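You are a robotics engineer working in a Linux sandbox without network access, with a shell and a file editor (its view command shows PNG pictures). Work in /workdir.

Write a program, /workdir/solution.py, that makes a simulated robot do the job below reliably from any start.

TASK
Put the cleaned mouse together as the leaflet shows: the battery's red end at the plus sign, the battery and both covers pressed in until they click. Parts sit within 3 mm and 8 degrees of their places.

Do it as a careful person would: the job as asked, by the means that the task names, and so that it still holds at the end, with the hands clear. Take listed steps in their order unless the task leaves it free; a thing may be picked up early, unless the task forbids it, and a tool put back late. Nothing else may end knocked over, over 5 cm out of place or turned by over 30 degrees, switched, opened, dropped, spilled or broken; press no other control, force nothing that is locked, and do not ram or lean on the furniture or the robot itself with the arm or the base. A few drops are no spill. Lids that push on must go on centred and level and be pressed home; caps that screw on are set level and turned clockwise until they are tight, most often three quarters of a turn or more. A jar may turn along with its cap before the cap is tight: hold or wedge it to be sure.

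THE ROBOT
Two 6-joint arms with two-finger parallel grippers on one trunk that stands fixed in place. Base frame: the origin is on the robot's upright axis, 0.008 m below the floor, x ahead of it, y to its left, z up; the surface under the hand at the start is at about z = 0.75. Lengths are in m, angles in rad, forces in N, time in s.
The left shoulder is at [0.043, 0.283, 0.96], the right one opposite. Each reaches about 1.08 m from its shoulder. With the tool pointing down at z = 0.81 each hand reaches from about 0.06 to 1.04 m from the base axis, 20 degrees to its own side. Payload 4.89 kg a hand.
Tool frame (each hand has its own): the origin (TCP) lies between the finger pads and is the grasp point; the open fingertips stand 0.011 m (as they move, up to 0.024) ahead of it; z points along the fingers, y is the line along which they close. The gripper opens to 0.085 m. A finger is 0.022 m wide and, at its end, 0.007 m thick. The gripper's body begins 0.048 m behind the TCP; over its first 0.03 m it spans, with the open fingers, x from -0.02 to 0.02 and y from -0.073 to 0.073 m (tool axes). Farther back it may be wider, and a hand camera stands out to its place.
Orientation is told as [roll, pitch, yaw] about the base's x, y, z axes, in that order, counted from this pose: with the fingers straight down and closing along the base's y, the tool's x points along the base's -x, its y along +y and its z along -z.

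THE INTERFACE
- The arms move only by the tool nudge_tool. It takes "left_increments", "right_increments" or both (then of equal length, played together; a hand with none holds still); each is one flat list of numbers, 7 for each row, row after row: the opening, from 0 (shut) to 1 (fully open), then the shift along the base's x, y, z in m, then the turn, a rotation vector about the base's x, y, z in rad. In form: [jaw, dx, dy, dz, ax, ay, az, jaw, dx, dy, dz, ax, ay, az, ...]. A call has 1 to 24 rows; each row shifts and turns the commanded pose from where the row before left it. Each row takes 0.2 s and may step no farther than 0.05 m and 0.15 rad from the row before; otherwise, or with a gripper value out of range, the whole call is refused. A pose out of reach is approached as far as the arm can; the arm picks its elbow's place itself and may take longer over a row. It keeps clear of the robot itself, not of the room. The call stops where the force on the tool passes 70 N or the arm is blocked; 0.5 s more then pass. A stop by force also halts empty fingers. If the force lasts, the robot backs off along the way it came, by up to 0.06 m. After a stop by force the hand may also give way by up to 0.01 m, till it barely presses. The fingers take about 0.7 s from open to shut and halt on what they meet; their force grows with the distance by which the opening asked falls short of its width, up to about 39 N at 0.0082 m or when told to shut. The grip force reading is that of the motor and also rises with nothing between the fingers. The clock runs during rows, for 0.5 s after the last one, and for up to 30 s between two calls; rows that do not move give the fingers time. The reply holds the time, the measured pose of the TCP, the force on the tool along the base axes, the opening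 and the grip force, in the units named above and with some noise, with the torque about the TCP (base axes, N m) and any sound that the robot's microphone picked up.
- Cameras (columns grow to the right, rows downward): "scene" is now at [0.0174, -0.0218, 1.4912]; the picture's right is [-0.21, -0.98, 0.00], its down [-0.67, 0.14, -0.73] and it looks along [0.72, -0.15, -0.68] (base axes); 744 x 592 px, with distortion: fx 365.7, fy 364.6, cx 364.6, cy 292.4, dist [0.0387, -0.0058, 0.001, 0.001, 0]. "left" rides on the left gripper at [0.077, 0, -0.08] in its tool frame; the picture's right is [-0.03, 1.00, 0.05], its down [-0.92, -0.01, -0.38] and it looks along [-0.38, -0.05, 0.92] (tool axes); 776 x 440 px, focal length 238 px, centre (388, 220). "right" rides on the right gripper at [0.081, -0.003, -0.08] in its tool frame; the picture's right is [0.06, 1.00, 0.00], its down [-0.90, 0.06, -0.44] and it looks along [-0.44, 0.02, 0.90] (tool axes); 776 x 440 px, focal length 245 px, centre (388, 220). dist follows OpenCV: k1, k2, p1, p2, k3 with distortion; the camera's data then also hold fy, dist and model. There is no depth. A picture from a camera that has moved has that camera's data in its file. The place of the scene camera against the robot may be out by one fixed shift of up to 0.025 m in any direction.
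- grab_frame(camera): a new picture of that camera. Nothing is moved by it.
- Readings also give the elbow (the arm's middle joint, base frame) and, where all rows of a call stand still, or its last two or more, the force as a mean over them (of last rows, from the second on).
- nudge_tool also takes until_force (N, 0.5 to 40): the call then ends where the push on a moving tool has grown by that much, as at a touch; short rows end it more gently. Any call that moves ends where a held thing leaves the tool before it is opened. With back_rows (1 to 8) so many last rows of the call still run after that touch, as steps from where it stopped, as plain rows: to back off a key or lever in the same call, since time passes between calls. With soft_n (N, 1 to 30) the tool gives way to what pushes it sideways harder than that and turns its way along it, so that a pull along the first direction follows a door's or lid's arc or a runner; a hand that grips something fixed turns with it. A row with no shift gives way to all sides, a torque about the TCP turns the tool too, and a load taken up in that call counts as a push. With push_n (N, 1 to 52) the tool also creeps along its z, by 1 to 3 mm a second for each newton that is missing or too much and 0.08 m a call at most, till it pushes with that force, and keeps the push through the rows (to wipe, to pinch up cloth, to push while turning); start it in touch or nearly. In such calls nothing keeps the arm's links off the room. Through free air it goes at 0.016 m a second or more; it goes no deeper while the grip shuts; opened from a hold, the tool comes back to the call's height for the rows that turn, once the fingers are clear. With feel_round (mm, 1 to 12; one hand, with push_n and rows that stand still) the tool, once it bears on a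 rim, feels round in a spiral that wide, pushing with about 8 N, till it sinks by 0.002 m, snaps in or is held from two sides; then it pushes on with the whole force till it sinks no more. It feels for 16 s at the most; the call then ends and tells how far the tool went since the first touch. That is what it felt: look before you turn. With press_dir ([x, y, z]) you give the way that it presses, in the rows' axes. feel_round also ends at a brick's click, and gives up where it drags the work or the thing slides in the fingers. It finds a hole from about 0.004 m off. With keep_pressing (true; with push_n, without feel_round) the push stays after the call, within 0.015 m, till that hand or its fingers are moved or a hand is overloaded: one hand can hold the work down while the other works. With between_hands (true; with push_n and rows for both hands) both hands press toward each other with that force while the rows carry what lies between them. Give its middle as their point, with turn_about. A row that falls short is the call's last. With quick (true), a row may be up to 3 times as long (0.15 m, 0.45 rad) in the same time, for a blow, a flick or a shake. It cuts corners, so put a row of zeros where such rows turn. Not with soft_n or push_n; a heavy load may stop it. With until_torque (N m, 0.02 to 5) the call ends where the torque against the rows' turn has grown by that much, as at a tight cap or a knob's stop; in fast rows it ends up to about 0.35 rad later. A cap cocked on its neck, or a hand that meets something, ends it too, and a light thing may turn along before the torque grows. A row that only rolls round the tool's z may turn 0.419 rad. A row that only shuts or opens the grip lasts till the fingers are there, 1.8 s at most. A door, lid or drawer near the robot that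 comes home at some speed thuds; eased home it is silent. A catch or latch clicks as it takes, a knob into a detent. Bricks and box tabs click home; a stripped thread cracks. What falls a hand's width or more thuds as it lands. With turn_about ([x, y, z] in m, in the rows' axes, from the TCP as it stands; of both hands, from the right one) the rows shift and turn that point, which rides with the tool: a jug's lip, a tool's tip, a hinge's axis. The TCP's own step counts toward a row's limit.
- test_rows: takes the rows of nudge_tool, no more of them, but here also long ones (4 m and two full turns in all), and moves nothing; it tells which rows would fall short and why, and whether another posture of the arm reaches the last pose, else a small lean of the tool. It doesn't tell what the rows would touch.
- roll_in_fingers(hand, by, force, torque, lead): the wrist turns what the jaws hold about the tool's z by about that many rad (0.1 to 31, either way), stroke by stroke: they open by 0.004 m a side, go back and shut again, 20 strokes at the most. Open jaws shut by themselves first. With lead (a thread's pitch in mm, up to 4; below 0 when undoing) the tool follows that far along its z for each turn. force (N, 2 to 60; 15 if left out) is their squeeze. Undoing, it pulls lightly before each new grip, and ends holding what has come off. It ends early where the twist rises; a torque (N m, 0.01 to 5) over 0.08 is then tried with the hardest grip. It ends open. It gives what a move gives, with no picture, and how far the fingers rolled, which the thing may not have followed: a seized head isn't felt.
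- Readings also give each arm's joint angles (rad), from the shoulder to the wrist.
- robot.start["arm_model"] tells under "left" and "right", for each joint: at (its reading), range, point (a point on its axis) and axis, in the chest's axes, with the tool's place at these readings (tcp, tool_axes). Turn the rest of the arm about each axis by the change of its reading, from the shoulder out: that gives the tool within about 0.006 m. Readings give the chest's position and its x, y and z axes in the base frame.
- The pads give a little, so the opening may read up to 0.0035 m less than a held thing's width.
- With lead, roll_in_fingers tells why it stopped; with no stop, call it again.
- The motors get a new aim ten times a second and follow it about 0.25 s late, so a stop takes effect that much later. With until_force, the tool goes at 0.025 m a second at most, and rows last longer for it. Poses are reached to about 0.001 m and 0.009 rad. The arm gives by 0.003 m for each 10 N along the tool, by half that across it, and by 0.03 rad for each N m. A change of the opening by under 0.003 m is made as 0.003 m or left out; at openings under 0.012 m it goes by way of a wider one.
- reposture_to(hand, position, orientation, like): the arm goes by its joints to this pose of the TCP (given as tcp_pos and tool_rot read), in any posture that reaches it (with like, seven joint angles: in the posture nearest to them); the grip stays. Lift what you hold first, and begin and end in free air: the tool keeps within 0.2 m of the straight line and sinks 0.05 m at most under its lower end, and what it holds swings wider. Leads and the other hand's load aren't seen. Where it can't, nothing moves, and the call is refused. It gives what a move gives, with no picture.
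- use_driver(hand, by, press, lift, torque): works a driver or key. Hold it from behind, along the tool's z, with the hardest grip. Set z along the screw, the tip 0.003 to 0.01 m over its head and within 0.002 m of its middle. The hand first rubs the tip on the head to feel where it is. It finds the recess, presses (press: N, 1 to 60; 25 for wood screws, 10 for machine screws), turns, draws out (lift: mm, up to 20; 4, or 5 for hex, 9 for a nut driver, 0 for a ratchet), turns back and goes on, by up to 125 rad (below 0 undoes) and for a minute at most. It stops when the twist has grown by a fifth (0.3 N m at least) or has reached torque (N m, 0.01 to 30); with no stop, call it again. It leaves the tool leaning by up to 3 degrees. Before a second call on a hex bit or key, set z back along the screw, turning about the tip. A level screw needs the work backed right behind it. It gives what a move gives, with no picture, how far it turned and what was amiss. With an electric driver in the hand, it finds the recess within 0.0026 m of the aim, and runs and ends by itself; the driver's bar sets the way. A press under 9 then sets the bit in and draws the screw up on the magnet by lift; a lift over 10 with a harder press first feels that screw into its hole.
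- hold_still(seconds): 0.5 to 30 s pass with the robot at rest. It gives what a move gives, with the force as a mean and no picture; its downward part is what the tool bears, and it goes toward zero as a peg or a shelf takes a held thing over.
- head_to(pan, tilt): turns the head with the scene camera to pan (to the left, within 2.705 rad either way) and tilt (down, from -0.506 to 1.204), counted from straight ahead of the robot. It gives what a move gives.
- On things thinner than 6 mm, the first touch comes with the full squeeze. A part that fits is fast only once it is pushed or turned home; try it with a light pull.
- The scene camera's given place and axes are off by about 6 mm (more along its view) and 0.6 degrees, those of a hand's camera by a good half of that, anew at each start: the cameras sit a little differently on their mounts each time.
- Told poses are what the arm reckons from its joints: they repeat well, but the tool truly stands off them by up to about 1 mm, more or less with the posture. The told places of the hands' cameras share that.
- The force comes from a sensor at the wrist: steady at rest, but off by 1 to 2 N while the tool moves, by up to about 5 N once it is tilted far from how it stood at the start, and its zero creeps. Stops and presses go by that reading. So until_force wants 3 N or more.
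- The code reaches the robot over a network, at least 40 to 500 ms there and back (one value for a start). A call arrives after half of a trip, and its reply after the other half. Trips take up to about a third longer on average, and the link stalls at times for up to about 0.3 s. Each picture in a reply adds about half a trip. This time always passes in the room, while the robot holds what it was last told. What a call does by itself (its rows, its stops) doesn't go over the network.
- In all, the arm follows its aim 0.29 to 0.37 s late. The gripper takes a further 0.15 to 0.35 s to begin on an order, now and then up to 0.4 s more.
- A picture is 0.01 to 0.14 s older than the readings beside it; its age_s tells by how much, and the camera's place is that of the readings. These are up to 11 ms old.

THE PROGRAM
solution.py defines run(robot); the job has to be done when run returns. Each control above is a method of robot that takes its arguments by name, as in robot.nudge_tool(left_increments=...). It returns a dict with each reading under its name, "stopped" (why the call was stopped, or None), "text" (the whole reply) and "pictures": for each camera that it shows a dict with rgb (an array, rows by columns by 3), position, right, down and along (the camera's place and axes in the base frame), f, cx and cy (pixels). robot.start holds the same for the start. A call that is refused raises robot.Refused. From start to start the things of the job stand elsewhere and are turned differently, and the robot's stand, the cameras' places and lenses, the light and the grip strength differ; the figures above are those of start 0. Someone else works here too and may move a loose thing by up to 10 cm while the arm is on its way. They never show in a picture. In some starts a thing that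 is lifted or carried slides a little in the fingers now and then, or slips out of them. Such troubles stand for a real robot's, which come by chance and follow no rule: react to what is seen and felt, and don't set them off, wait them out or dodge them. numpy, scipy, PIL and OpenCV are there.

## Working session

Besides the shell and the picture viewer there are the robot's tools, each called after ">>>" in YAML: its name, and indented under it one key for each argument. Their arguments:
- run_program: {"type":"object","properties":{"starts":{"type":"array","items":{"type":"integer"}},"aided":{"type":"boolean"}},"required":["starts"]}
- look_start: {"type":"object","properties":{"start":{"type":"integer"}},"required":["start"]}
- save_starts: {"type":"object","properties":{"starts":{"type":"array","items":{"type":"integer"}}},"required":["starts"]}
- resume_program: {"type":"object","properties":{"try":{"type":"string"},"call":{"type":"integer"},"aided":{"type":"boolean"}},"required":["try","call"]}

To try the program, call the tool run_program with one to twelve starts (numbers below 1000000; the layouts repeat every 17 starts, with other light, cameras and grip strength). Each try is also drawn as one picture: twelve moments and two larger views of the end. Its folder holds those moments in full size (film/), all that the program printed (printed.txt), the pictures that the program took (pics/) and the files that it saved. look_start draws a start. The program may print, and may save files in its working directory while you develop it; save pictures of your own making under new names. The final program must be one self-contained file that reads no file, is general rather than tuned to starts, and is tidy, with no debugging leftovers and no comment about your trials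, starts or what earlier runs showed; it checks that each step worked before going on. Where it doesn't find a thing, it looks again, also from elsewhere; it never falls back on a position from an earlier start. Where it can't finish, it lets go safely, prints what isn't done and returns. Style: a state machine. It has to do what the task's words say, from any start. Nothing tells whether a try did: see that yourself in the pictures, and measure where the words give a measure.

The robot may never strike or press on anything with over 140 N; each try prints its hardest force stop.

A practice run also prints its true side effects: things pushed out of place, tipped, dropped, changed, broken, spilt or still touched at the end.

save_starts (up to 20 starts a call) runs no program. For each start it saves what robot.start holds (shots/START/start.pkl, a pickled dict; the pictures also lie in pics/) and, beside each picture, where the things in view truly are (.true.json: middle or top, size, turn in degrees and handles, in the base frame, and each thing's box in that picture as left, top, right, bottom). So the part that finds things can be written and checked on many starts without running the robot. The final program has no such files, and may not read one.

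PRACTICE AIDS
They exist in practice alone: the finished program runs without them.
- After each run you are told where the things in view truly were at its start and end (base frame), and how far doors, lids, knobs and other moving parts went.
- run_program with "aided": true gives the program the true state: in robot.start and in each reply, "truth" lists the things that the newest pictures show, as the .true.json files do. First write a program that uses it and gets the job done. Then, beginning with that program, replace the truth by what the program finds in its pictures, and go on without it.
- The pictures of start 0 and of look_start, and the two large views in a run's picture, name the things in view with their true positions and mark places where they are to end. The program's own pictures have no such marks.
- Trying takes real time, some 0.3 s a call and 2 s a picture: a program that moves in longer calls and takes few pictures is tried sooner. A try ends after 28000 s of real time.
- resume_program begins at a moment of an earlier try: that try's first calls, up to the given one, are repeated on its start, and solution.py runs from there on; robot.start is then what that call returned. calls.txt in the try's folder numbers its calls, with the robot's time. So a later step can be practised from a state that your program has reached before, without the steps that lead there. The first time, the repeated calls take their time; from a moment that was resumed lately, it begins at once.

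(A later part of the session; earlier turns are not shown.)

```bash
cd /workdir; cat src/a_geom.py src/b_models.py
```

```text
"""Puts the wireless mouse together: board, wheel, battery, receiver, button cover, palm cover.

Every thing has a small 3D model. The models are fitted to the hand cameras' pictures to find
the things, to see how a part sits in the fingers, and to check each part in its seat.
"""
import functools
import itertools
import typing

import cv2
import numpy as np
from scipy import ndimage
from scipy.spatial import ConvexHull
from scipy.spatial.transform import Rotation

MM = 0.001
X, Y, Z = np.eye(3)
TOOL_DOWN = np.diag([-1.0, 1.0, -1.0])
FULL_GAP = 0.085
TABLE_HEIGHT = 0.75  # roughly; the true height is measured


# ---------------------------------------------------------------------------------------------
# Geometry
# ---------------------------------------------------------------------------------------------

def unit(v):
    return v / np.maximum(np.linalg.norm(v, axis=-1, keepdims=True), 1e-12)


def length(v):
    return np.linalg.norm(v, axis=-1)


def wrap(angle):
    return (angle + np.pi) % (2 * np.pi) - np.pi


def turn(vector):
    return Rotation.from_rotvec(vector).as_matrix()


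def turn_vector(matrix):
    return Rotation.from_matrix(matrix).as_rotvec()


def angle_between(a, b):
    return np.arccos(np.clip(unit(a) @ unit(b), -1, 1))


def turn_onto(a, b):
    """The smallest rotation that takes direction a to direction b."""
    axis = np.cross(unit(a), unit(b))
    if length(axis) < 1e-9:
        axis = np.cross(a, X if abs(unit(a)[0]) < 0.9 else Y)
    return turn(unit(axis) * angle_between(a, b))


def in_front(points, margin=0.0):
    """Whether points lie over the stretch of table that the arms can work on."""
    return (np.abs(points[..., :2] - [0.82, 0]) < np.add([0.34, 0.75], margin)).all(-1)


class Pose:
    """A rigid transform: rotation R, then shift p."""

    def __init__(self, R=np.eye(3), p=(0, 0, 0)):
        self.R, self.p = np.array(R, float), np.array(p, float)

    def __matmul__(self, other):
        return Pose(self.R @ other.R, self.R @ other.p + self.p)

    def __call__(self, points):
        return np.asarray(points) @ self.R.T + self.p

    def local(self, points):
        return (np.asarray(points) - self.p) @ self.R

    def inverse(self):
        return Pose(self.R.T, -self.p @ self.R)

    def shifted(self, by):
        return Pose(self.R, self.p + by)

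    def step_to(self, other):
        """Shift and rotation vector, in the outer axes, that lead to the other pose."""
        return np.r_[other.p - self.p, turn_vector(other.R @ self.R.T)]

    def stepped(self, step):
        return Pose(turn(step[3:6]) @ self.R, self.p + step[:3])


class Shape:
    """A union of convex solids, each given as (corners in mm, colour)."""

    def __init__(self, solids):
        self.solids = solids
        self.colours = np.array([colour for _, colour in solids])
        self.corners = np.vstack([corners for corners, _ in solids]) * MM
        self.planes, self.bounds = [], []
        ends, sides, triangles, first = [], [], [], 0
        for number, (corners, _) in enumerate(solids):
            hull = ConvexHull(np.asarray(corners) * MM)
            _, distinct = np.unique(hull.equations.round(6) + 0.0, axis=0, return_index=True)
            self.planes.append(hull.equations[distinct])
            self.bounds.append((hull.min_bound, hull.max_bound))
            normals = hull.equations[:, :3]
            face, k = np.nonzero(hull.neighbors > np.arange(len(normals))[:, None])
            pairs = np.stack([normals[face], normals[hull.neighbors[face, k]]], 1)
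            bent = (pairs[:, 0] * pairs[:, 1]).sum(1) < 1 - 1e-7
            pair_ends = np.c_[hull.simplices[face, (k + 1) % 3], hull.simplices[face, (k + 2) % 3]]
            ends.append(first + pair_ends[bent])
            sides.append(pairs[bent])
            triangles.append((first + hull.simplices, normals, np.full(len(normals), number)))
            first += len(corners)
        self.ends, self.sides = np.vstack(ends), np.vstack(sides)
        self.sharp = (self.sides[:, 0] * self.sides[:, 1]).sum(1) < 0.8
        self.triangles = [np.concatenate(column) for column in zip(*triangles)]
        self.middle = (self.corners.min(0) + self.corners.max(0)) / 2
        self.radius = length(self.corners - self.middle).max()
        self._skins = {}

    def wire(self):
        """The corners, and points along the sharp edges."""
        edge, part = self.along_edges(self.sharp, 2 * MM)
        start, end = self.corners[self.ends[edge].T]
        return np.vstack([self.corners, start + (end - start) * part[:, None]])

    def cast(self, origin, rays):
        """Nearness (one over the ray's parameter, 0 for a miss) and colour of each first hit."""
        nearness, colour = np.zeros(len(rays), np.float32), np.zeros(len(rays), int)
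        rays = np.ascontiguousarray(rays.T, np.float32)
        for planes, paint in zip(self.planes, self.colours):
            height = planes[:, :3] @ origin + planes[:, 3] + 1e-12
            facing = height > 0
            if not facing.any():
                continue
            slopes = (-planes[:, :3] / height[:, None]).astype(np.float32)
            enter = (slopes[facing] @ rays).min(0)
            hit = (enter > nearness) & (enter > (slopes[~facing] @ rays).max(0))
            nearness[hit], colour[hit] = enter[hit], paint
        return nearness, colour

    def distance(self, points, reach):
        """A lower bound of each point's signed distance, capped at reach."""
        result = np.full(len(points), reach)
        for planes, (low, high) in zip(self.planes, self.bounds):
            boxed = np.maximum(low - points, points - high).max(1)
            near = np.flatnonzero(boxed < result)
            if len(near):
                outside = (points[near] @ planes[:, :3].T + planes[:, 3]).max(1)
                result[near] = np.minimum(result[near], np.maximum(outside, boxed[near]))
        return result

    def skin(self, count):
        """Points spread evenly over the outside: places, normals, colours, area of each."""
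        if count not in self._skins:
            corners, normals, solid = self.triangles
            a, b, c = self.corners[corners].transpose(1, 0, 2)
            area = np.cumsum(length(np.cross(b - a, c - a)) / 2)
            steps = np.arange(count) + 0.5
            pick = np.searchsorted(area, steps / count * area[-1])
            u, v = np.sqrt(steps * 0.7548777 % 1)[:, None], (steps * 0.5698403 % 1)[:, None]
            points = a[pick] * (1 - u) + b[pick] * u * (1 - v) + c[pick] * u * v
            bare = self.distance(points + 0.02 * MM * normals[pick], MM) > 0
            self._skins[count] = (points[bare], normals[pick][bare],
                                  self.colours[solid[pick]][bare], area[-1] / count)
        return self._skins[count]

    def along_edges(self, chosen, spacing):
        """Even samples along the chosen edges: each one's edge and its fraction of that edge."""
        chosen = np.flatnonzero(chosen)
        lengths = length(np.subtract(*self.corners[self.ends[chosen].T]))
        total = np.cumsum(lengths)
        marks = np.arange(spacing / 2, lengths.sum() - 1e-9, spacing)
        which = np.searchsorted(total, marks)
        return chosen[which], 1 - (total[which] - marks) / lengths[which]


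class Body:
    """A shape with a pose and a size factor."""

    def __init__(self, shape, pose, scale=1.0):
        self.shape, self.pose, self.scale = shape, pose, scale

    def at(self, pose):
        return Body(self.shape, pose, self.scale)

    def world(self, points):
        return self.pose(np.asarray(points) * self.scale)

    @property
    def middle(self):
        return self.world(self.shape.middle)

    @property
    def radius(self):
        return self.shape.radius * self.scale

    def corners(self):
        return self.world(self.shape.corners)

    @property
    def bottom(self):
        return self.corners[:, 2].min()

    @property
    def top(self):
        return self.corners[:, 2].max()

    def distance(self, points, reach):
        result = np.full(len(points), reach)
        near = length(points - self.middle) < self.radius + reach
        if near.any():
            local = self.pose.local(points[near]) / self.scale
            result[near] = self.shape.distance(local, reach / self.scale) * self.scale
        return result

    def clearance(self, others, reach):
        """The gap to the nearest of other bodies, capped at reach; below zero where they overlap."""
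        gap, corners = reach, self.corners
        for other in others:
            low = np.maximum(corners.min(0), other.corners.min(0)) - reach
            high = np.minimum(corners.max(0), other.corners.max(0)) + reach
            for a, b in ((self, other), (other, self)) if (low < high).all() else ():
                points = a.world(a.shape.wire)
                points = points[((points > low) & (points < high)).all(1)]
                gap = b.distance(points, reach).min(initial=gap)
        return gap


def cast(bodies, origin, rays):
    """Index of the body (-1 for none) and colour that each unit ray meets first."""
    nearness = np.zeros(len(rays))
    owner, colour = np.full(len(rays), -1), np.zeros(len(rays), int)
    for index, body in enumerate(bodies):
        offset = body.middle - origin
        near = np.flatnonzero(offset @ offset - (rays @ offset) ** 2 < body.radius ** 2)
        if len(near):
            met, paint = body.shape.cast(body.pose.local(origin) / body.scale,
                                         rays[near] @ body.pose.R / body.scale)
            first = met > nearness[near]
            hit = near[first]
            nearness[hit], owner[hit], colour[hit] = met[first], index, paint[first]
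    return owner, colour


# ---------------------------------------------------------------------------------------------
# Models, in mm at nominal size. The mouse's x points to its front and its z points up.
# ---------------------------------------------------------------------------------------------

MAT, BLACK, GREY, WHITE, RED, ORANGE, GREEN, TEAL, INK, WOOD, STEEL, UNSURE = range(12)
PAINTS, SPREADS = np.hsplit(np.array([
    # red, green and blue as multiples of the mat's; spreads of log brightness, red and blue
    [0.90, 0.90, 0.90, 0.16, 0.030, 0.030],
    [0.28, 0.28, 0.28, 0.42, 0.090, 0.060],
    [0.70, 0.70, 0.70, 0.40, 0.050, 0.050],
    [1.35, 1.30, 1.22, 0.32, 0.045, 0.040],
    [1.25, 0.47, 0.44, 0.35, 0.220, 0.170],
    [1.33, 0.71, 0.29, 0.35, 0.150, 0.230],
    [0.32, 0.61, 0.38, 0.35, 0.200, 0.110],
    [0.38, 0.78, 0.80, 0.35, 0.210, 0.080],
    [0.26, 0.53, 0.52, 0.25, 0.160, 0.080],
    [1.10, 0.97, 0.78, 0.30, 0.035, 0.065],
    [0.58, 0.58, 0.57, 0.20, 0.035, 0.035],
    [0.90, 0.90, 0.90, 1.00, 1.000, 1.000]], np.float32), 2)


def box(x0, x1, y0, y1, z0, z1):
    return np.array(list(itertools.product((x0, x1), (y0, y1), (z0, z1))), float)


def lathe(profile, axis, centre=(0, 0, 0), sides=16):
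    """Corners of a solid of revolution, from (height, radius) pairs along an axis."""
    angles = np.arange(sides) * 2 * np.pi / sides
    rings = [np.c_[np.full(sides, h), r * np.cos(angles), r * np.sin(angles)] for h, r in profile]
    return np.roll(np.vstack(rings), axis, 1) + centre


def mirrored(corners, colour):
    return [(corners, colour), (corners * [1, -1, 1], colour)]


def base_shape():
    half = np.array([(-58.15, 13.1), (-54.55, 18.85), (-49.0, 22.95), (-38.8, 26.6), (-22.75, 28.8),
                     (4.8, 29.2), (22.75, 28.75), (46.2, 24.45), (54.1, 19.65), (58.2, 13.2)])
    outline = np.vstack([half, half[::-1] * [1, -1]])
    inward = unit(np.roll(outline, -1, 0) - outline)[:, ::-1] * [1, -1]
    mitre = inward + np.roll(inward, 1, 0)
    mitre /= (mitre * inward).sum(1)[:, None]
    rings = np.array([np.c_[outline + mitre * inset, np.full(len(outline), z)]
                      for inset, z in [(1.95, 0), (0, 3.1), (0, 9.9), (3.1, 13), (4.4, 13), (4.4, 0)]])
    floor = 3.0
    printed = (floor, 3.5)
    solids = [(rings[:, [i - 1, i]].reshape(-1, 3), BLACK) for i in range(len(outline))]
    solids += [(np.vstack([rings[-1], rings[-1] + [0, 0, floor]]), BLACK),
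               (box(2, 10, -25, 25, 0, 13.2), BLACK)]
    solids += mirrored(lathe([(floor, 1.67), (8, 1.67)], 2, (19.05, 12, 0), 8), UNSURE)
    solids += mirrored(lathe([(8, 1.67), (9.95, 0.75)], 2, (19.05, 12, 0), 12), GREY)
    for side in (1, -1):
        for heights, colour in (((floor, 11.75), BLACK), ((11.75, 11.8), GREY)):
            socket = [box(-8.12, 8.12, side * 2.67, side * 4.4, *heights),
                      box(side * 6.39, side * 8.12, -4.39, 4.39, *heights)]
            solids += [(wall + [-23.5, 16, 0], colour) for wall in socket]
        solids += [(box(side * 24.6, side * 27.6, -5, 5, floor, 14.6) + [-25, -4, 0], UNSURE)]
        for flank in (1, -1):
            clip = box(-2.4, 2.4, -1, 1, floor, 12.5) + [-25 + side * 17.7, -4 + flank * 8.4, 0]
            letter = [(-24.58 + side * 3.42 + flank * spread + edge, y, z) for z in printed
                      for spread, y in ((2.41, -7.03), (0.2, -0.82)) for edge in (-0.62, 0.62)]
            solids += [(clip, BLACK), (np.array(letter), WHITE)]
    plus = [(box(-a, a, -b, b, *printed) + [-7.1, -3.32, 0], RED) for a, b in ((4.63, 1.04), (1.04, 4.63))]
    return Shape([*solids, *plus, (box(-45.95, -39.75, -4.82, -3.2, *printed), WHITE)])


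def board_shape():
    solids = [(box(-17, 17, -18, 18, 0, 2), GREEN), (box(-15.45, -7.5, -5, 5, 2, 4.05), BLACK)]
    solids += mirrored(lathe([(-0.01, 2), (2.01, 2)], 2, (-11, 12, 0), 8), UNSURE)
    solids += mirrored(box(2.15, 14.85, 10.55, 16.15, 2, 8.5), BLACK)
    solids += mirrored(box(10.6, 12.6, 12.05, 14.8, 8.5, 9.4), RED)
    solids += mirrored(box(-0.45, 8.55, 5.6, 9.2, 2, 16.4), WHITE)
    prong = [(2.4, 16.4), (4.5, 16.4), (4.5, 21.3), (3.8, 21.3), (2.4, 20.05)]
    for side in (1, -1):
        corners = [(4.05 + side * x, y, z) for x, z in prong for y in (5.6, 9.2)]
        solids += mirrored(np.array(corners), WHITE)
    return Shape(solids)


def wheel_shape():
    tyre = lathe([(-3.5, 9.4), (-1.95, 11), (1.95, 11), (3.5, 9.4)], 1, sides=32)
    return Shape([(tyre, ORANGE), *mirrored(lathe([(3.5, 3), (5, 3)], 1), WHITE),
                  *mirrored(lathe([(5, 2), (9.5, 2)], 1), WHITE)])


def battery_shape():
    return Shape([(lathe([(-24.9, 6.45), (-24.35, 7), (8.05, 7)], 0, sides=32), WHITE),
                  (lathe([(8.05, 7), (22.95, 7), (23.5, 6.45)], 0, sides=32), RED),
                  (lathe([(23.5, 5.5), (25.05, 2.6)], 0), UNSURE),
                  (lathe([(-24.95, 5.5), (-24.9, 5.5)], 0), UNSURE)])


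def receiver_shape():
    cap = [box(-7.1, 7.1, -2.65, 2.65, 12.6, 19.85), box(-6.55, 6.55, -3.2, 3.2, 12.6, 19.85),
           box(-6.55, 6.55, -2.65, 2.65, 12.05, 20.4)]
    return Shape([(np.vstack(cap), BLACK), (box(-6, 6, -2.25, 2.25, 0, 12.05), STEEL)])


def dome(sections):
    """Corners of a cover, from (x, height) pairs."""
    angles = np.linspace(0, np.pi, 25)
    across = np.r_[1, np.sign(np.cos(angles)) * np.abs(np.cos(angles)) ** 0.755, -1]
    rings = []
    for x, height in sections:
        half_width = 28.75 * (1 - abs(x / 59.5) ** 3.2) ** (1 / 3.2)
        up = np.r_[0, 4.85 + (height - 4.85) * np.abs(np.sin(angles)) ** 0.755, 0]
        rings.append(np.c_[np.full(len(up), x), half_width * across, up])
    return np.vstack(rings)


def button_cover_shape():
    sections = [(6.1, 26.65), (14, 25.25), (22.7, 23.2), (30, 21.1), (38, 18.4),
                (45.3, 15.6), (50, 13.55), (53.5, 11.85), (56, 10.55), (57.9, 9.5)]
    slot = [(x, y, height + z) for x, height in sections[2:6] for y in (-4.6, 4.6) for z in (-0.25, 0.03)]
    return Shape([(dome(sections), TEAL), (np.array(slot), BLACK)])


def palm_cover_shape():
    sections = [(-57.95, 11.5), (-56, 13.95), (-53, 17.0), (-49, 20.0), (-44, 22.45),
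                (-38, 24.35), (-30, 26.25), (-22, 27.45), (-13, 28.0), (-4, 27.85), (5.7, 26.75)]
    return Shape([(dome(sections), TEAL)])


def rest_shape():
    return Shape([(box(-98, 98, -40, 40, 0, 16), WOOD)])


def leaflet_shape():
    """The leaflet's stand, with the two large drawings of the finished mouse."""
    def on_page(x, z, proud):
        return np.c_[x, np.multiply(z, 0.53) - proud, z]

    angles = np.arange(20) * np.pi / 10
    across, up = (np.sign(wave) * np.abs(wave) ** 0.7 for wave in (np.cos(angles), np.sin(angles)))
    ovals = [(58 * across - 2, 48 + 27 * up - 14 * across), (61 * across + 133, 42 + 27 * up)]
    stand = np.vstack([box(-211, 211, 0, 192, 0, 0), on_page([-211, 211], [265, 265], 0)])
    drawings = [np.vstack([on_page(x, z, 0), on_page(x, z, 0.3)]) for x, z in ovals]
    return Shape([(stand, WHITE), *zip(drawings, (INK, TEAL))])


def tip_reach(gap):
    """How far the fingertips stand ahead of the TCP at an opening."""
    return np.sqrt(0.0575 ** 2 - (gap / 2 - 0.0055) ** 2) - 0.0333


@functools.lru_cache(maxsize=None)
def gripper_shape(gap_in_tenths):
    """The gripper with its camera and wrist, in the tool's frame; the opening is in 0.1 mm."""
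    face = gap_in_tenths / 20
    tip = tip_reach(gap_in_tenths * MM / 10) / MM

    def link(half_width, *joints):
        return np.vstack([lathe([(-half_width, 7), (half_width, 7)], 0, (0, y, z), 8)
                          for y, z in joints])

    knuckle, elbow = (face + 7.5, tip - 44.5), (face + 25.5, tip - 51)
    return Shape([*mirrored(box(-11, 11, face, face + 0.5, tip - 37.5, tip), BLACK),
                  *mirrored(box(-11.2, 11.2, face + 0.2, face + 7.5, tip - 37.5, tip + 0.01), UNSURE),
                  *mirrored(box(-8, 8, face + 7.5, face + 13, tip - 44, tip - 12), UNSURE),
                  *mirrored(link(19, knuckle, (13.2, -77.5)), UNSURE),
                  *mirrored(link(14, knuckle, elbow, (55 + face / 6, -64 - face * 0.55)), UNSURE),
                  (np.vstack([box(-20, 20, -20, 20, -64, -63), box(-38, 38, -42, 42, -200, -90)]), UNSURE),
                  (box(55, 110, -26, 26, -120, -66), UNSURE)])


def gripper(pose, gap):
    return Body(gripper_shape(round(max(gap, 0) * 10 / MM)), pose)


def spins(axis, count):
    return turn(np.outer(np.arange(count) * 2 * np.pi / count, axis))


class Pinch(typing.NamedTuple):
    """A way to take a thing: where, along which axis, how wide it is there, how deep the tips go."""
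    point: tuple
    axis: np.ndarray
    width: float
    depths: tuple
    cost: float = 0.0


class Kind:
    """What is known about a thing before it is seen."""

    def __init__(self, name, shape, colour, pinches=(), seat=(0, 0, 0), round_about=None,
                 reversible=False, lies_flat=False, lead=0.0, press=None):
        self.name, self.shape, self.colour, self.pinches = name, shape, colour, pinches
        self.seat, self.lead, self.press = np.multiply(seat, MM), lead * MM, press
        self.round_about, self.reversible, self.lies_flat = round_about, reversible, lies_flat
        points, normals, colours, _ = shape.skin(3000)
        patch = points[(colours == colour) & (normals[:, 2] > (0 if lies_flat else -2))]
        self.heart = patch.mean(0)  # the middle of the colour that it is known by
        self.patch_area = ConvexHull(patch, qhull_options="QJ").area / 4

    @functools.lru_cache(maxsize=None)
    def twins(self, count=180):
        """The turns that leave it looking and fitting the same."""
        rolls = spins(Z, 1) if self.round_about is None else spins(self.round_about, count)
        return np.vstack([flip @ rolls for flip in spins(Z, 2 if self.reversible else 1)])

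    def nearest_twin(self, rotation, wanted):
        return rotation @ self.twins()[np.einsum("ij,nij->n", rotation.T @ wanted, self.twins()).argmax()]

    def angle(self, a, b):
        """The angle between two orientations, twins counting as one."""
        return np.arccos(np.clip(((self.nearest_twin(a, b) * b).sum() - 1) / 2, -1, 1))

    def uprightest(self, pose):
        return Pose(self.nearest_twin(pose.R, np.outer(Z, Z) + 1e-3 * pose.R), pose.p)


class Press(typing.NamedTuple):
    """How a part is pressed home: the fingertips' middle over it, their opening, whether it clicks."""
    point: tuple
    gap: float
    clicks: bool


REST = Kind("parts rest", rest_shape(), WOOD, reversible=True, lies_flat=True)
LEAFLET = Kind("leaflet", leaflet_shape(), INK, lies_flat=True)
BASE = Kind("base", base_shape(), BLACK, lies_flat=True, pinches=[
    Pinch((0, 0, 6.5), Y, 58.3, (4.5, 3)), Pinch((-15, 0, 6.5), Y, 58, (4.5,), 1),
    Pinch((15, 0, 6.5), Y, 58, (4.5,), 1)])
BOARD = Kind("circuit board", board_shape(), GREEN, seat=(30.05, 0, 3), lead=11, pinches=[
    Pinch((4.05, 0, 17), Y, 18.4, (5.5, 3)), Pinch((4.05, 0, 17), X, 9, (5.5, 3), 0.5),
    Pinch((0, 0, 2), Y, 36, (4, 1.3), 2), Pinch((0, 0, 2), X, 34, (4, 1.3), 2)])
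WHEEL = Kind("scroll wheel", wheel_shape(), ORANGE, seat=(34.1, 0, 21.4), lead=8, round_about=Y,
             reversible=True, pinches=[
    Pinch((0, 0, 7), Y, 7, (2.7,)), Pinch((0, 0, 0), X, 22, (4.5, 3), 0.5),
    Pinch((0, 0, 0), Y, 19, (4,), 2)])
BATTERY = Kind("battery", battery_shape(), RED, seat=(-25, -4, 10), lead=12, round_about=X,
               press=Press((0, 0), 0, True), pinches=[
    Pinch((0, 0, 0), Y, 14, (4, 2.5)), Pinch((-13, 0, 0), Y, 14, (4,), 1.5),
    Pinch((13, 0, 0), Y, 14, (4,), 1.5), Pinch((0, 0, 0), X, 50, (5, 3.5), 2)])
RECEIVER = Kind("receiver", receiver_shape(), BLACK, seat=(-23.5, 16, 3), lead=10, reversible=True,
                press=Press((0, 0), 0, False), pinches=[
    Pinch((0, 0, 16.2), Y, 6.4, (3.5, 2)), Pinch((0, 0, 16.2), X, 14.2, (3.5, 2, 1), 0.3)])
BUTTON_COVER = Kind("button cover", button_cover_shape(), TEAL, seat=(0, 0, 10), lead=9,
                    press=Press((39, 0), 16, True), pinches=[
    Pinch((15, 0, 4.5), Y, 57.4, (3.2, 1.5)), Pinch((32, 0, 7.5), X, 51.8, (5, 2), 2)])
PALM_COVER = Kind("palm cover", palm_cover_shape(), TEAL, seat=(0, 0, 10), lead=9,
                  press=Press((-33, 0), 0, True), pinches=[
    Pinch((-8, 0, 4.5), Y, 57.5, (3.2, 1.5)), Pinch((-26.1, 0, 7.5), X, 63.7, (5, 2), 2)])
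PARTS = [BOARD, WHEEL, BATTERY, RECEIVER, BUTTON_COVER, PALM_COVER]  # in the leaflet's order


@functools.lru_cache(maxsize=None)
def base_with(parts):
    """The base as it looks with some parts in their seats."""
    solids = [(corners + part.seat / MM, colour) for part in (BASE, *parts)
              for corners, colour in part.shape.solids]
    return Kind(BASE.name, Shape(solids), TEAL if BUTTON_COVER in parts else BLACK, lies_flat=True)
```

```bash
cd /workdir; cat src/c_vision.py
```

```text
# ---------------------------------------------------------------------------------------------
# Seeing
# ---------------------------------------------------------------------------------------------

# How far a fit may stray from its first guess: three shifts and three turns.
ANYHOW = (0.01, 0.01, 0.01, 0.2, 0.2, 0.2)
LEVEL = (0.01, 0.01, 0.01, 0.003, 0.003, 0.2)
SLIDING = (0.003, 0.003, 0.00003, 0.001, 0.001, 0.05)


def camera_pose(picture):
    axes = np.c_[picture["right"], picture["down"], picture["along"]]
    return Pose(turn(turn_vector(axes)), picture["position"])


def hues(colours):
    """Log brightness, and log red and blue against green."""
    red, green, blue = np.moveaxis(np.log(np.maximum(colours, np.float32(0.22)) + np.float32(0.08)), -1, 0)
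    return np.stack([(red + green + blue) / 3, red - green, blue - green], -1)


class View:
    """One picture of a hand camera, with its colours told as multiples of the mat's."""

    GRID = 4

    def __init__(self, hand, picture):
        self.hand, self.told = hand, camera_pose(picture)
        self.focal, self.centre = picture["f"], np.array([picture["cx"], picture["cy"]]) - 0.5
        self.size = picture["rgb"].shape[1::-1]
        self.gripper = gripper(self.told @ hand.mount.inverse(), hand.gap)
        rgb = picture["rgb"].astype(np.float32)
        small = cv2.resize(rgb, None, fx=1 / self.GRID, fy=1 / self.GRID, interpolation=cv2.INTER_AREA)
        grid = small.shape[:2]
        rays = self.rays((np.indices(grid)[::-1].reshape(2, -1).T + 0.5) * self.GRID - 0.5)
        free = cast([self.gripper], self.pose.p, rays)[0].reshape(grid) < 0
        free = ndimage.binary_erosion(free, border_value=1)
        self.free = cv2.resize(free.astype(np.uint8), self.size, interpolation=cv2.INTER_NEAREST)
        self.free[[0, -1]] = self.free[:, [0, -1]] = 0
        on_table = in_front(self.meet(rays, TABLE_HEIGHT), -0.12).reshape(grid)
        self.image = rgb / self.mat_colour(small + 1, free, free & on_table)
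        self.hues = hues(cv2.GaussianBlur(self.image, (0, 0), 0.7))
        self._likeness = {}

    def mat_colour(self, small, free, likely):
        """The mat's colour as it would show at each pixel: the commonest colour on the table."""
        sample = small[likely if likely.sum() > 400 else free]
        if len(self.hand.tints) >= 3:
            off = length(unit(sample) - np.median(self.hand.tints, 0))
            sample = sample[off < max(0.025, np.percentile(off, 5) + 1e-6)]
        sample = sample[::len(sample) // 400 + 1]
        marks = hues(sample / sample.mean()) / [0.25, 0.03, 0.03]
        alike = length(marks[:, None] - marks) < 1
        colour = np.median(sample[alike[alike.sum(1).argmax()]], 0)
        self.hand.tints.append(unit(colour))
        weight = (free & (length(hues(small / colour) / [0.45, 0.05, 0.05]) < 1))[..., None]
        blurred = cv2.GaussianBlur(np.dstack([small * weight, weight]), (0, 0), 10)
        return cv2.resize((blurred[..., :3] + 0.03 * colour) / (blurred[..., 3:] + 0.03), self.size)

    @property
    def pose(self):
        return self.told @ self.hand.mount_error

    def project(self, points):
        local = self.pose.local(points)
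        return local[..., :2] / np.maximum(local[..., 2:], MM) * self.focal + self.centre

    def rays(self, pixels):
        return unit(np.c_[(pixels - self.centre) / self.focal, np.ones(len(pixels))]) @ self.pose.R.T

    def meet(self, rays, height):
        """Where rays meet a level plane."""
        eye = self.pose.p
        return eye + rays * ((height - eye[2]) / np.minimum(rays[:, 2:], -1e-3))

    def read(self, layer, pixels):
        column, row = (np.clip(pixels[..., k] + 0.5, 0, self.size[k] - 1).astype(int) for k in (0, 1))
        return layer[row, column]

    def shows(self, points):
        return self.read(self.free, self.project(points)) > 0

    def likeness(self, colour):
        """For each pixel: 1 where it surely has the colour, -1 where surely not, 0 where hidden."""
        def density(paint, glare=0.0):
            sheen, narrowing = np.float32(1.2 * glare), np.float32([1, 1 - glare, 1 - glare])
            misfit = (self.hues - hues(PAINTS[paint] * (1 - glare) + sheen)) / (SPREADS[paint] * narrowing ** 2)
            return np.exp(-0.5 * np.minimum(np.einsum("ijk,ijk->ij", misfit, misfit), 60))

        if colour not in self._likeness:
            own, other = density(colour), density(MAT) + 0.03
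            if colour in (RED, ORANGE, GREEN, TEAL):
                own += 0.5 * density(colour, glare=0.35)
            self._likeness[colour] = (own - other) / (own + other) * self.free
        return self._likeness[colour]

    def blobs(self, colour):
        """Rays to the patches of a colour, and the solid angle of each."""
        mask = (self.likeness(colour) > 0).astype(np.uint8)
        _, _, stats, centres = cv2.connectedComponentsWithStats(mask)
        rays = self.rays(centres[1:])
        return rays, stats[1:, cv2.CC_STAT_AREA] * (rays @ self.pose.R[:, 2]) ** 3 / self.focal ** 2

    def overlap(self, body, rotations, places, count=400):
        """For many poses of a body: the area that shows its colours, less the area that doesn't."""
        points, normals, colours, area = body.shape.skin(count)
        pose = self.pose
        rotations = (pose.R.T @ rotations).astype(np.float32).transpose(0, 2, 1)
        places = pose.local(places).astype(np.float32)[:, None]
        total = np.zeros(len(places))
        for colour in set(colours) - {UNSURE}:
            local = (points[colours == colour] * body.scale).astype(np.float32) @ rotations + places
            facing = -np.einsum("npk,npk->np", normals[colours == colour].astype(np.float32) @ rotations, local)
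            pixels = local[..., :2] * (self.focal / np.maximum(local[..., 2:], MM)) + self.centre
            total += (np.maximum(facing, 0) * self.read(self.likeness(colour), pixels)).sum(1)
        return total * area / length(places[:, 0])

    def outline(self, body, others):
        """Samples of the body's visible colour edges: points, pixels, normals and colour steps."""
        shape = body.shape
        eye = body.pose.local(self.pose.p) / body.scale
        start, end = shape.corners[shape.ends.T]
        facing = np.einsum("ekj,ej->ek", shape.sides, eye - start) > 0
        spacing = max(1.5 * length(eye - shape.middle) / self.focal, shape.radius / 40)
        edge, part = shape.along_edges((facing[:, 0] != facing[:, 1]) | (facing[:, 0] & shape.sharp), spacing)
        along = end[edge] - start[edge]
        points = body.world(start[edge] + along * part[:, None])
        pixels = self.project(points)
        normals = unit(self.project(points + 1e-5 * unit(along) @ body.pose.R.T) - pixels)[:, ::-1] * [-1, 1]
        beside = np.vstack([pixels + normals * offset for offset in (-1.3, -0.08, 0.08, 1.3)])
        colours = cast([body, self.gripper, *others], self.pose.p, self.rays(beside))[1].reshape(4, -1)
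        steps = PAINTS[colours[2]] - PAINTS[colours[1]]
        clear = ((colours[0] == colours[1]) & (colours[2] == colours[3]) & (colours != UNSURE).all(0)
                 & (length(steps) > 0.2) & ((pixels > 4) & (pixels < np.subtract(self.size, 5))).all(1))
        return points[clear], pixels[clear], normals[clear], steps[clear]

    def find_edges(self, pixels, normals, steps, reach):
        """How far along its normal each colour step is really found, and how clearly (0 to 1)."""
        offsets = np.arange(-reach - 2, reach + 2.01, 0.5)
        lines = pixels[:, None] + normals[:, None] * offsets[:, None]
        aside = normals[:, None, ::-1] * [0.8, -0.8]
        profiles = sum(cv2.remap(self.image, (lines + k * aside).astype(np.float32), None, cv2.INTER_LINEAR,
                                 borderMode=cv2.BORDER_REPLICATE) for k in (-1, 0, 1)) / 3
        weights = steps - 0.8 * steps.mean(1, keepdims=True)
        weights /= (weights * steps).sum(1, keepdims=True)
        slopes = 2 * ndimage.gaussian_filter1d(np.einsum("nsc,nc->ns", profiles, weights), 1.4, order=1)
        peak = np.argmax((slopes * np.exp(-0.5 * (offsets / reach) ** 2))[:, 4:-4], 1) + 4
        before, at, after = (slopes[np.arange(len(peak)), peak + k] for k in (-1, 0, 1))
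        fraction = np.clip(0.5 * (before - after) / np.minimum(before - 2 * at + after, -1e-6), -1, 1)
        return offsets[peak] + 0.5 * fraction, np.clip(at / 0.15, 0, 1)

    def slide(self, body, reach):
        """The shift in pixels that lays the body's colours best over the picture's."""
        shifts = np.array(list(itertools.product(np.arange(-reach, reach + 1, 2.0), repeat=2)))
        pose = self.pose
        places = body.pose.p + shifts @ pose.R.T[:2] * pose.local(body.middle)[2] / self.focal
        overlap = self.overlap(body, np.tile(body.pose.R, (len(places), 1, 1)), places, 1500)
        return shifts[np.argmax(overlap - 1e-9 * length(shifts))]

    def equations(self, body, others, reach):
        """Edge misses, their weights, and how they follow the body's pose, the mount and the scale."""
        points, pixels, normals, steps = self.outline(body, others)
        if not len(points):
            return np.zeros(0), np.zeros(0), np.zeros((0, 14))
        shift = self.slide(body, reach) if reach > 8 else np.zeros(2)
        reach = min(reach, 8)
        misses, clearness = self.find_edges(pixels + shift, normals, steps, reach)
        local, arms = self.pose.local(points), points - body.pose.p
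        in_camera = np.c_[normals, -(normals * local[:, :2]).sum(1) / local[:, 2]] * (self.focal / local[:, 2:])
        in_world = in_camera @ self.pose.R.T
        slopes = np.c_[in_world, np.cross(arms, in_world), -in_camera, -np.cross(local, in_camera),
                       (arms * in_world).sum(1) / body.scale, unit(steps).sum(1) / np.sqrt(3)]
        return misses + normals @ shift, clearness ** 2 / (1 + (misses / (0.3 * reach)) ** 2), slopes

    def support(self, body, others):
        """For each sample of the body's outline, how well the picture bears it out (0 to 1)."""
        _, pixels, normals, steps = self.outline(body, others)
        if not len(pixels):
            return np.zeros(0)
        misses, clearness = self.find_edges(pixels, normals, steps, 3)
        return np.minimum(2 * clearness, 1) * np.exp(-0.5 * misses ** 2)


def normal_equations(body, views, others, reach):
    misses, weights, slopes = (np.concatenate(column) for column in
                               zip(*(view.equations(body, others, reach) for view in views)))
    return slopes.T @ (slopes * weights[:, None]), slopes.T @ (weights * misses)


def refine(body, views, others, spreads=ANYHOW, reaches=(6, 4, 3, 2), axes=np.eye(3), growth=1e-6):
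    """Fit a body's edges to the pictures. The spreads tell how far it may be from where it is thought."""
    both_axes, free = np.kron(np.eye(2), axes), [0, 1, 2, 3, 4, 5, 12]
    prior, start = np.diag(np.power([*spreads, growth], -2.0)), body
    prior[:6, :6] = both_axes @ prior[:6, :6] @ both_axes.T
    for reach in reaches:
        matrix, pull = normal_equations(body, views, others, reach)
        strayed = np.r_[start.pose.step_to(body.pose), body.scale - start.scale]
        step = np.linalg.solve(matrix[np.ix_(free, free)] + prior, pull[free] - prior @ strayed)
        body = Body(body.shape, body.pose.stepped(step), body.scale + step[6])
    return body


def calibrate(base, views, others, scale_spread):
    """Fit the base, the size of the parts and the true place of one hand's camera together."""
    hand = views[0].hand
    spreads = [0.01] * 3 + [0.004, 0.004, 0.1] + [0.002, 0.002, 0.003] + [0.004] * 3 + [scale_spread, 0.2]
    prior, total = np.diag(np.power(spreads, -2.0)), np.zeros(14)
    hand.mount_error = Pose()
    for reach in (24, 12, 6, 4, 3, 2, 2, 2):
        matrix, pull = normal_equations(base, views, others, reach)
        step = np.linalg.solve(matrix + prior, pull - prior @ total)
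        total[:13] += step[:13]  # the last unknown only takes up how light bleeds over dark
        base = Body(base.shape, base.pose.stepped(step), base.scale + step[12])
        hand.mount_error = Pose().stepped(total[6:12])
    return base


def support(body, views, others=()):
    """How well the worst of the pictures that show the body bears it out (0 to 1)."""
    marks = [view.support(body, others) for view in views]
    most = max(map(len, marks))
    return min((each.mean() for each in marks if len(each) > max(8, most / 4)), default=0.0)


def sightings(views, colour, area, low, high):
    """Places between two heights where several pictures show a patch of a colour, likeliest first."""
    eyes, rays, fits, owners = [], [], [], []
    for index, view in enumerate(views):
        directions, angles = view.blobs(colour)
        places = view.meet(directions, (low + high) / 2)
        misfit = np.log(angles * length(places - view.pose.p) ** 2 / area)
        for ray, size in zip(*(each[in_front(places) & (abs(misfit) < 1.5)] for each in (directions, misfit))):
            eyes.append(view.pose.p)
            rays.append(ray)
            fits.append(np.exp(-0.5 * size ** 2))
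            owners.append(index)
    if not rays:
        return []
    eyes, rays, fits, owners = map(np.array, (eyes, rays, fits, owners))
    across = np.eye(3) - rays[:, :, None] * rays[:, None]
    pulls = np.einsum("nij,nj->ni", across, eyes)
    a, b = np.nonzero((owners[:, None] < owners) | np.eye(len(rays), dtype=bool))
    level = 1e-3 * np.outer(Z, Z)
    places = np.linalg.solve(across[a] + across[b] + level,
                             (pulls[a] + pulls[b] + level[2] * (low + high) / 2)[..., None])[..., 0]
    places = places[in_front(places) & (places[:, 2] > low) & (places[:, 2] < high)]
    slack = 0.004 + 0.2 * np.sqrt(area)
    votes = fits * np.exp(-0.5 * (length(np.cross(places[:, None] - eyes, rays)) / slack) ** 2)
    shown = sum(view.shows(places) for view in views)
    found = []
    while len(places) and len(found) < 8:
        tally = sum(votes[:, owners == index].max(1) for index in set(owners)) - 0.2 * shown
        best = tally.argmax()
        if tally[best] < 0.05:
            break
        found.append(places[best])
        votes[:, votes[best] > 0.1 * fits] = 0
    return found


@functools.lru_cache(maxsize=None)
def orientations(lies_flat):
    """Orientations to try: the upright ones, and an even spread of all others."""
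    steps = np.arange(90) + 0.5
    heights, around = 1 - 2 * steps / len(steps), steps * np.pi * (3 - np.sqrt(5))
    ups = np.c_[np.sqrt(1 - heights ** 2)[:, None] * np.c_[np.cos(around), np.sin(around)], heights]
    return np.vstack([spins(Z, 72), *(spins(Z, 20) @ turn_onto(up, Z) for up in ups if not lies_flat)])


def merit(body, views, others):
    """How much of the pictures a body explains, by its areas and by its edges."""
    area = np.mean([view.overlap(body, body.pose.R[None], body.pose.p[None], 1500)[0] for view in views])
    edges = np.concatenate([view.support(body, others) for view in views])
    return np.sqrt(max(area, 0)) * (edges.mean() if len(edges) else 0)


def recognise(kind, scale, place, views, table, others, growth):
    """The best fit of a thing whose colour shows at a place, however it lies."""
    body = Body(kind.shape, Pose(), scale)
    rim = kind.shape.corners[ConvexHull(kind.shape.corners).vertices] * scale

    def plausibility(rotations, places):
        lowest = (rotations[:, 2] @ rim.T).min(1) + places[:, 2] - table
        on_table = np.exp(-0.5 * (lowest / 0.002) ** 2)
        return 1 + 0.05 * on_table * (1 + (rotations[:, 2, 2] > 0.995)) + 0.1 * np.clip(lowest / 0.002 + 1, -5, 0)

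    def score(rotations, places):
        overlap = sum(view.overlap(body, rotations, places) for view in views)
        return overlap + abs(overlap) * (plausibility(rotations, places) - 1)

    def distinct(order, rotations, count):
        kept = []
        for index in order[:20 * count]:
            if len(kept) < count and all(kind.angle(rotations[index], rotations[k]) > 0.4 for k in kept):
                kept.append(index)
        return kept

    rotations = orientations(kind.lies_flat)
    order = np.argsort(-score(rotations, place - rotations @ kind.heart * scale))
    rotations = rotations[distinct(order, rotations, 20) + distinct(order[order < 72], rotations, 6)]
    hearts, count = np.tile(place, (len(rotations), 1)), len(rotations)
    random = np.random.default_rng(0)
    for size in (1, 0.8, 0.6, 0.4, 0.3, 0.2):
        jolts = random.normal(0, size, (40, 6)) * (np.arange(40) > 0)[:, None]
        turns = turn(jolts[:, 3:] * 0.12 * (Z if kind.lies_flat else 1))[:, None] @ rotations
        moved = hearts + jolts[:, None, :3] * (MM + 0.05 * np.sqrt(kind.patch_area))
        scores = score(turns.reshape(-1, 3, 3), (moved - turns @ kind.heart * scale).reshape(-1, 3))
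        best = scores.reshape(-1, count).argmax(0), np.arange(count)
        rotations, hearts, scores = turns[best], moved[best], scores.reshape(-1, count)[best]
    fits = [refine(body.at(Pose(rotations[k], hearts[k] - rotations[k] @ kind.heart * scale)), views, others,
                   LEVEL if kind.lies_flat else ANYHOW, (8, 6, 4, 3, 2), growth=growth)
            for k in distinct(np.argsort(-scores), rotations, 2 if kind.lies_flat else 5)]
    return max(fits, key=lambda fit: merit(fit, views, others) * plausibility(fit.pose.R[None], fit.pose.p[None])[0])
```

```bash
cd /workdir; cat src/d_robot.py src/e_scene.py
```

```text
# ---------------------------------------------------------------------------------------------
# The robot
# ---------------------------------------------------------------------------------------------

class Arm:
    """Kinematics of one arm: a turntable, three parallel hinges, a wrist bend and a wrist roll."""

    JOINTS = [0, 1, 3, 4, 5, 6]

    def __init__(self, model, chest):
        self.at = np.array(model["at"])[self.JOINTS]
        self.limits = np.array(model["range"])[self.JOINTS]
        self.points = np.array(model["point"])[self.JOINTS] + chest
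        self.axes = unit(np.array(model["axis"])[self.JOINTS])
        self.tool = Pose(turn(turn_vector(np.transpose(model["tool_axes"]))), model["tcp"] + chest)
        self.shoulder = self.points[0]

    def pose(self, joints):
        pose = Pose()
        for point, rotation in zip(self.points, turn(self.axes * (joints - self.at)[:, None])):
            pose = pose @ Pose(rotation, point - rotation @ point)
        return pose @ self.tool

    def joints(self, poses):
        """Joint angles for each pose, in the posture of the start; not finite where out of reach."""
        def angle_about(axis, a, b):
            return np.arctan2(np.cross(a, b) @ axis, (a * b).sum(-1) - (a @ axis) * (b @ axis))

        def flat(v):
            return v - np.multiply.outer(v @ hinge, hinge)

        points, axes = self.points, self.axes
        hinge, bend_axis, roll_axis = axes[1], axes[4], axes[5]
        home = points[5] + roll_axis * ((points[4] - points[5]) @ roll_axis)
        rotations = np.array([pose.R for pose in poses]) @ self.tool.R.T
        wrist = np.array([pose.p for pose in poses]) + rotations @ (home - self.tool.p) - points[0]
        upper, lower = flat(points[2] - points[1]), flat(points[3] - points[2])
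        with np.errstate(invalid="ignore"):
            aside = np.arccos((home - points[0]) @ hinge / length(wrist[:, :2]))
            swing = angle_about(Z, hinge, wrist) - aside * np.sign(angle_about(Z, hinge, home - points[0]))
            back = turn(np.outer(-swing, Z))
            rotations, wrist = back @ rotations, np.einsum("nij,nj->ni", back, wrist) + points[0]
            pointing = rotations @ roll_axis
            bend = np.arcsin(pointing @ hinge) - np.arcsin(roll_axis @ hinge)
            bend *= np.sign(np.cross(bend_axis, roll_axis) @ hinge)
            pitch = angle_about(hinge, roll_axis, pointing)
            pitched = turn(np.outer(pitch, hinge))
            roll = angle_about(roll_axis, np.einsum("nji,nj->ni", rotations, pitched @ bend_axis), bend_axis)
            span = flat(wrist + pitched @ (points[3] - home) - points[1])
            folded = angle_about(hinge, upper, lower)
            cosine = (length(span) ** 2 - upper @ upper - lower @ lower) / (2 * length(upper) * length(lower))
            elbow = np.sign(folded) * np.arccos(cosine) - folded
        stretched = upper + np.outer(np.cos(elbow), lower) + np.outer(np.sin(elbow), np.cross(hinge, lower))
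        lift = angle_about(hinge, stretched, span)
        senses = np.r_[np.sign([axes[0] @ Z, 1, axes[2] @ hinge, axes[3] @ hinge]), 1, 1]
        joints = self.at + senses * np.c_[wrap(swing), lift, elbow, pitch - lift - elbow, bend, roll]
        joints[:, 5] = wrap(joints[:, 5])
        return joints

    def reaches(self, poses, elbow=0.35):
        """Which poses are reached with the elbow bent at least so far and no joint near its end."""
        joints = self.joints(poses)
        inside = ((joints > self.limits[:, 0] + 0.1) & (joints < self.limits[:, 1] - 0.1)).all(1)
        return inside & (joints[:, 2] > elbow) & (np.sin(joints[:, 4]) > 0.4)


class Blocked(Exception):
    """A move through free air was stopped."""


class Hand:
    """One arm with its gripper and its camera."""

    MOST_ROWS = 24

    def __init__(self, robot, name):
        self.robot, self.name = robot, name
        self.arm = Arm(robot.start["arm_model"][name], np.array(robot.start["chest position"]))
        self.side = np.sign(self.arm.shoulder[1])
        self.clicks = 0
        self.note(robot.start)
        self.aim, self.jaw = self.pose, min(self.gap, FULL_GAP)
        self.mount = self.pose.inverse() @ camera_pose(self.picture())
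        self.mount_error = Pose()
        self.tints = []

    def note(self, reply):
        rotation = Rotation.from_euler("xyz", reply[f"{self.name}_tool_rot"]).as_matrix()
        self.pose = Pose(rotation @ TOOL_DOWN, reply[f"{self.name}_tcp_pos"])
        self.gap = reply[f"{self.name}_finger_gap"]
        self.force = np.array(reply[f"{self.name}_contact_force"])
        self.joints = np.array(reply[f"{self.name}_joint angles"])[Arm.JOINTS]
        self.clicks += reply["text"].lower().count("click")

    def picture(self):
        return self.robot.grab_frame(camera=self.name)["pictures"][self.name]

    def look(self):
        return View(self, self.picture())

    def outward(self, point):
        """The level direction from the shoulder to a point."""
        return unit((point - self.arm.shoulder) * [1, 1, 0])

    def follow(self, poses, step=0.045, **options):
        """Go through the poses in straight lines; a repeated pose is a pause. Tells of a stop."""
        rows, previous = [], self.aim
        for pose in poses:
            change = previous.step_to(pose)
            count = int(max(1, np.ceil(length(change[:3]) / step), np.ceil(length(change[3:]) / 0.145)))
            rows += [[self.jaw / FULL_GAP, *(change / count)]] * count
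            previous = pose
        for first in range(0, len(rows), self.MOST_ROWS):
            numbers = np.ravel(rows[first:first + self.MOST_ROWS]).tolist()
            reply = self.robot.nudge_tool(**{f"{self.name}_increments": numbers}, **options)
            self.note(reply)
            if reply["stopped"]:
                self.aim = self.pose
                return reply["stopped"]
        self.aim = previous
        return None

    def glide(self, poses, step=0.045):
        """Follow poses through free air and come to rest."""
        stopped = self.follow([*poses, poses[-1]], step)
        if stopped:
            raise Blocked(stopped)
        miss = self.aim.step_to(self.pose)
        self.aim = self.aim.stepped(miss * (0.3 if length(miss[:3]) < 1.5 * MM else 1.0))

    def settle(self, goal):
        """Go straight to a pose and take out what the joints' friction leaves over."""
        self.glide([goal], 0.02)
        for _ in range(3):
            miss = self.pose.step_to(goal)
            if length(miss[:3]) < 0.3 * MM and length(miss[3:]) < 0.005:
                break
            self.glide([self.aim.stepped(0.7 * miss)])

    def open_to(self, gap):
        self.jaw = float(np.clip(gap, 0, FULL_GAP))
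        self.follow([self.aim, self.aim])

    def swing(self, start, goal):
        """Poses between two poses, with every joint turning evenly."""
        ends = self.arm.joints([start, goal])
        if not np.isfinite(ends[0]).all():
            ends[0] = self.joints
        if not np.isfinite(ends[1]).all():
            raise Blocked("out of reach")
        count = int(max(length(ends[1] - ends[0]) / 0.14, length(goal.p - start.p) / 0.04)) + 1
        return [self.arm.pose(joints) for joints in np.linspace(*ends, count + 1)[1:-1]]


# ---------------------------------------------------------------------------------------------
# What is where
# ---------------------------------------------------------------------------------------------

class Scene:
    """The table and the things on it, as last seen. Parts in their seats ride with the base."""

    def __init__(self):
        self.table, self.scale, self.measured = TABLE_HEIGHT, 1.0, False
        self.things = {}
        self.seated = ()
        self.mat = np.zeros((0, 3))

    def others(self, *kinds):
        return [body for kind, body in self.things.items() if kind not in kinds]

    def seat(self, kind):
        """A part as it would sit in the base."""
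        return Body(kind.shape, self.things[BASE].pose @ Pose(p=kind.seat * self.scale), self.scale)

    def set_seated(self, kind, seated):
        self.seated = tuple(part for part in PARTS if (seated if part is kind else part in self.seated))
        self.things[BASE] = Body(base_with(self.seated).shape, self.things[BASE].pose, self.scale)
        if seated:
            self.things.pop(kind, None)
        else:
            self.things[kind] = self.seat(kind)

    def places(self, kind, views):
        """Where the pictures show a thing's colour, other than on the other things."""
        looks = base_with(self.seated) if kind is BASE else kind
        slack = 0.005 if self.measured else 0.04
        low, high = (looks.heart[2] - 0.01, looks.heart[2] + 0.01) if kind.lies_flat else (0, 0.04)
        places = sightings(views, looks.colour, looks.patch_area * self.scale ** 2,
                           self.table + low - slack, self.table + high + slack)
        rivals = [body for other, body in self.things.items() if other is not kind and
                  (other is LEAFLET or kind is RECEIVER or other.colour == looks.colour or
                   (other is BASE and looks.colour in body.shape.colours))]
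        return [place for place in places if all(body.distance(place[None], 0.01) > 2.5 * MM for body in rivals)]

    def find(self, kind, views, held=()):
        """The best fit of a thing in the pictures, the pictures used, and how well they bear it out."""
        looks = base_with(self.seated) if kind is BASE else kind
        others = [*self.others(kind), *held]
        growth = 0.05 if kind is LEAFLET or not self.measured else 1e-6
        fits = []
        for place in self.places(kind, views)[:4]:
            near = sorted((view for view in views if view.shows(place)), key=lambda v: length(v.pose.p - place))
            near = [view for view in near if self.measured or view.hand is near[0].hand][:4]
            if near:
                body = recognise(looks, self.scale, place, near, self.table, others, growth)
                fits.append((merit(body, near, others) * (1 if len(near) > 1 else 0.8), body, near))
        if not fits:
            return None, [], 0.0
        _, body, near = max(fits, key=lambda fit: fit[0])
        return body, near, support(body, near, others)

    def map_mat(self, views):
        """Points of the mat that are well inside its edge: the grey stretch that the base stands on."""
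        cells = np.stack(np.meshgrid(np.arange(0.4, 1.1, 0.01), np.arange(-0.8, 0.8, 0.01), self.table), -1)[:, :, 0]
        shown = [view.shows(cells) for view in views]
        plain = [view.read(view.likeness(WOOD), view.project(cells)) < 0 for view in views]
        grey = sum(a & b for a, b in zip(shown, plain)) > 0.6 * sum(shown)
        patches = ndimage.label(ndimage.binary_erosion(grey))[0]
        beside_base = patches[(length(cells - self.things[BASE].middle) < 0.08) & (patches > 0)]
        mat = ndimage.binary_fill_holes(patches == np.bincount(beside_base, minlength=2)[1:].argmax() + 1)
        self.mat = cells[ndimage.binary_erosion(mat, iterations=3)]
```

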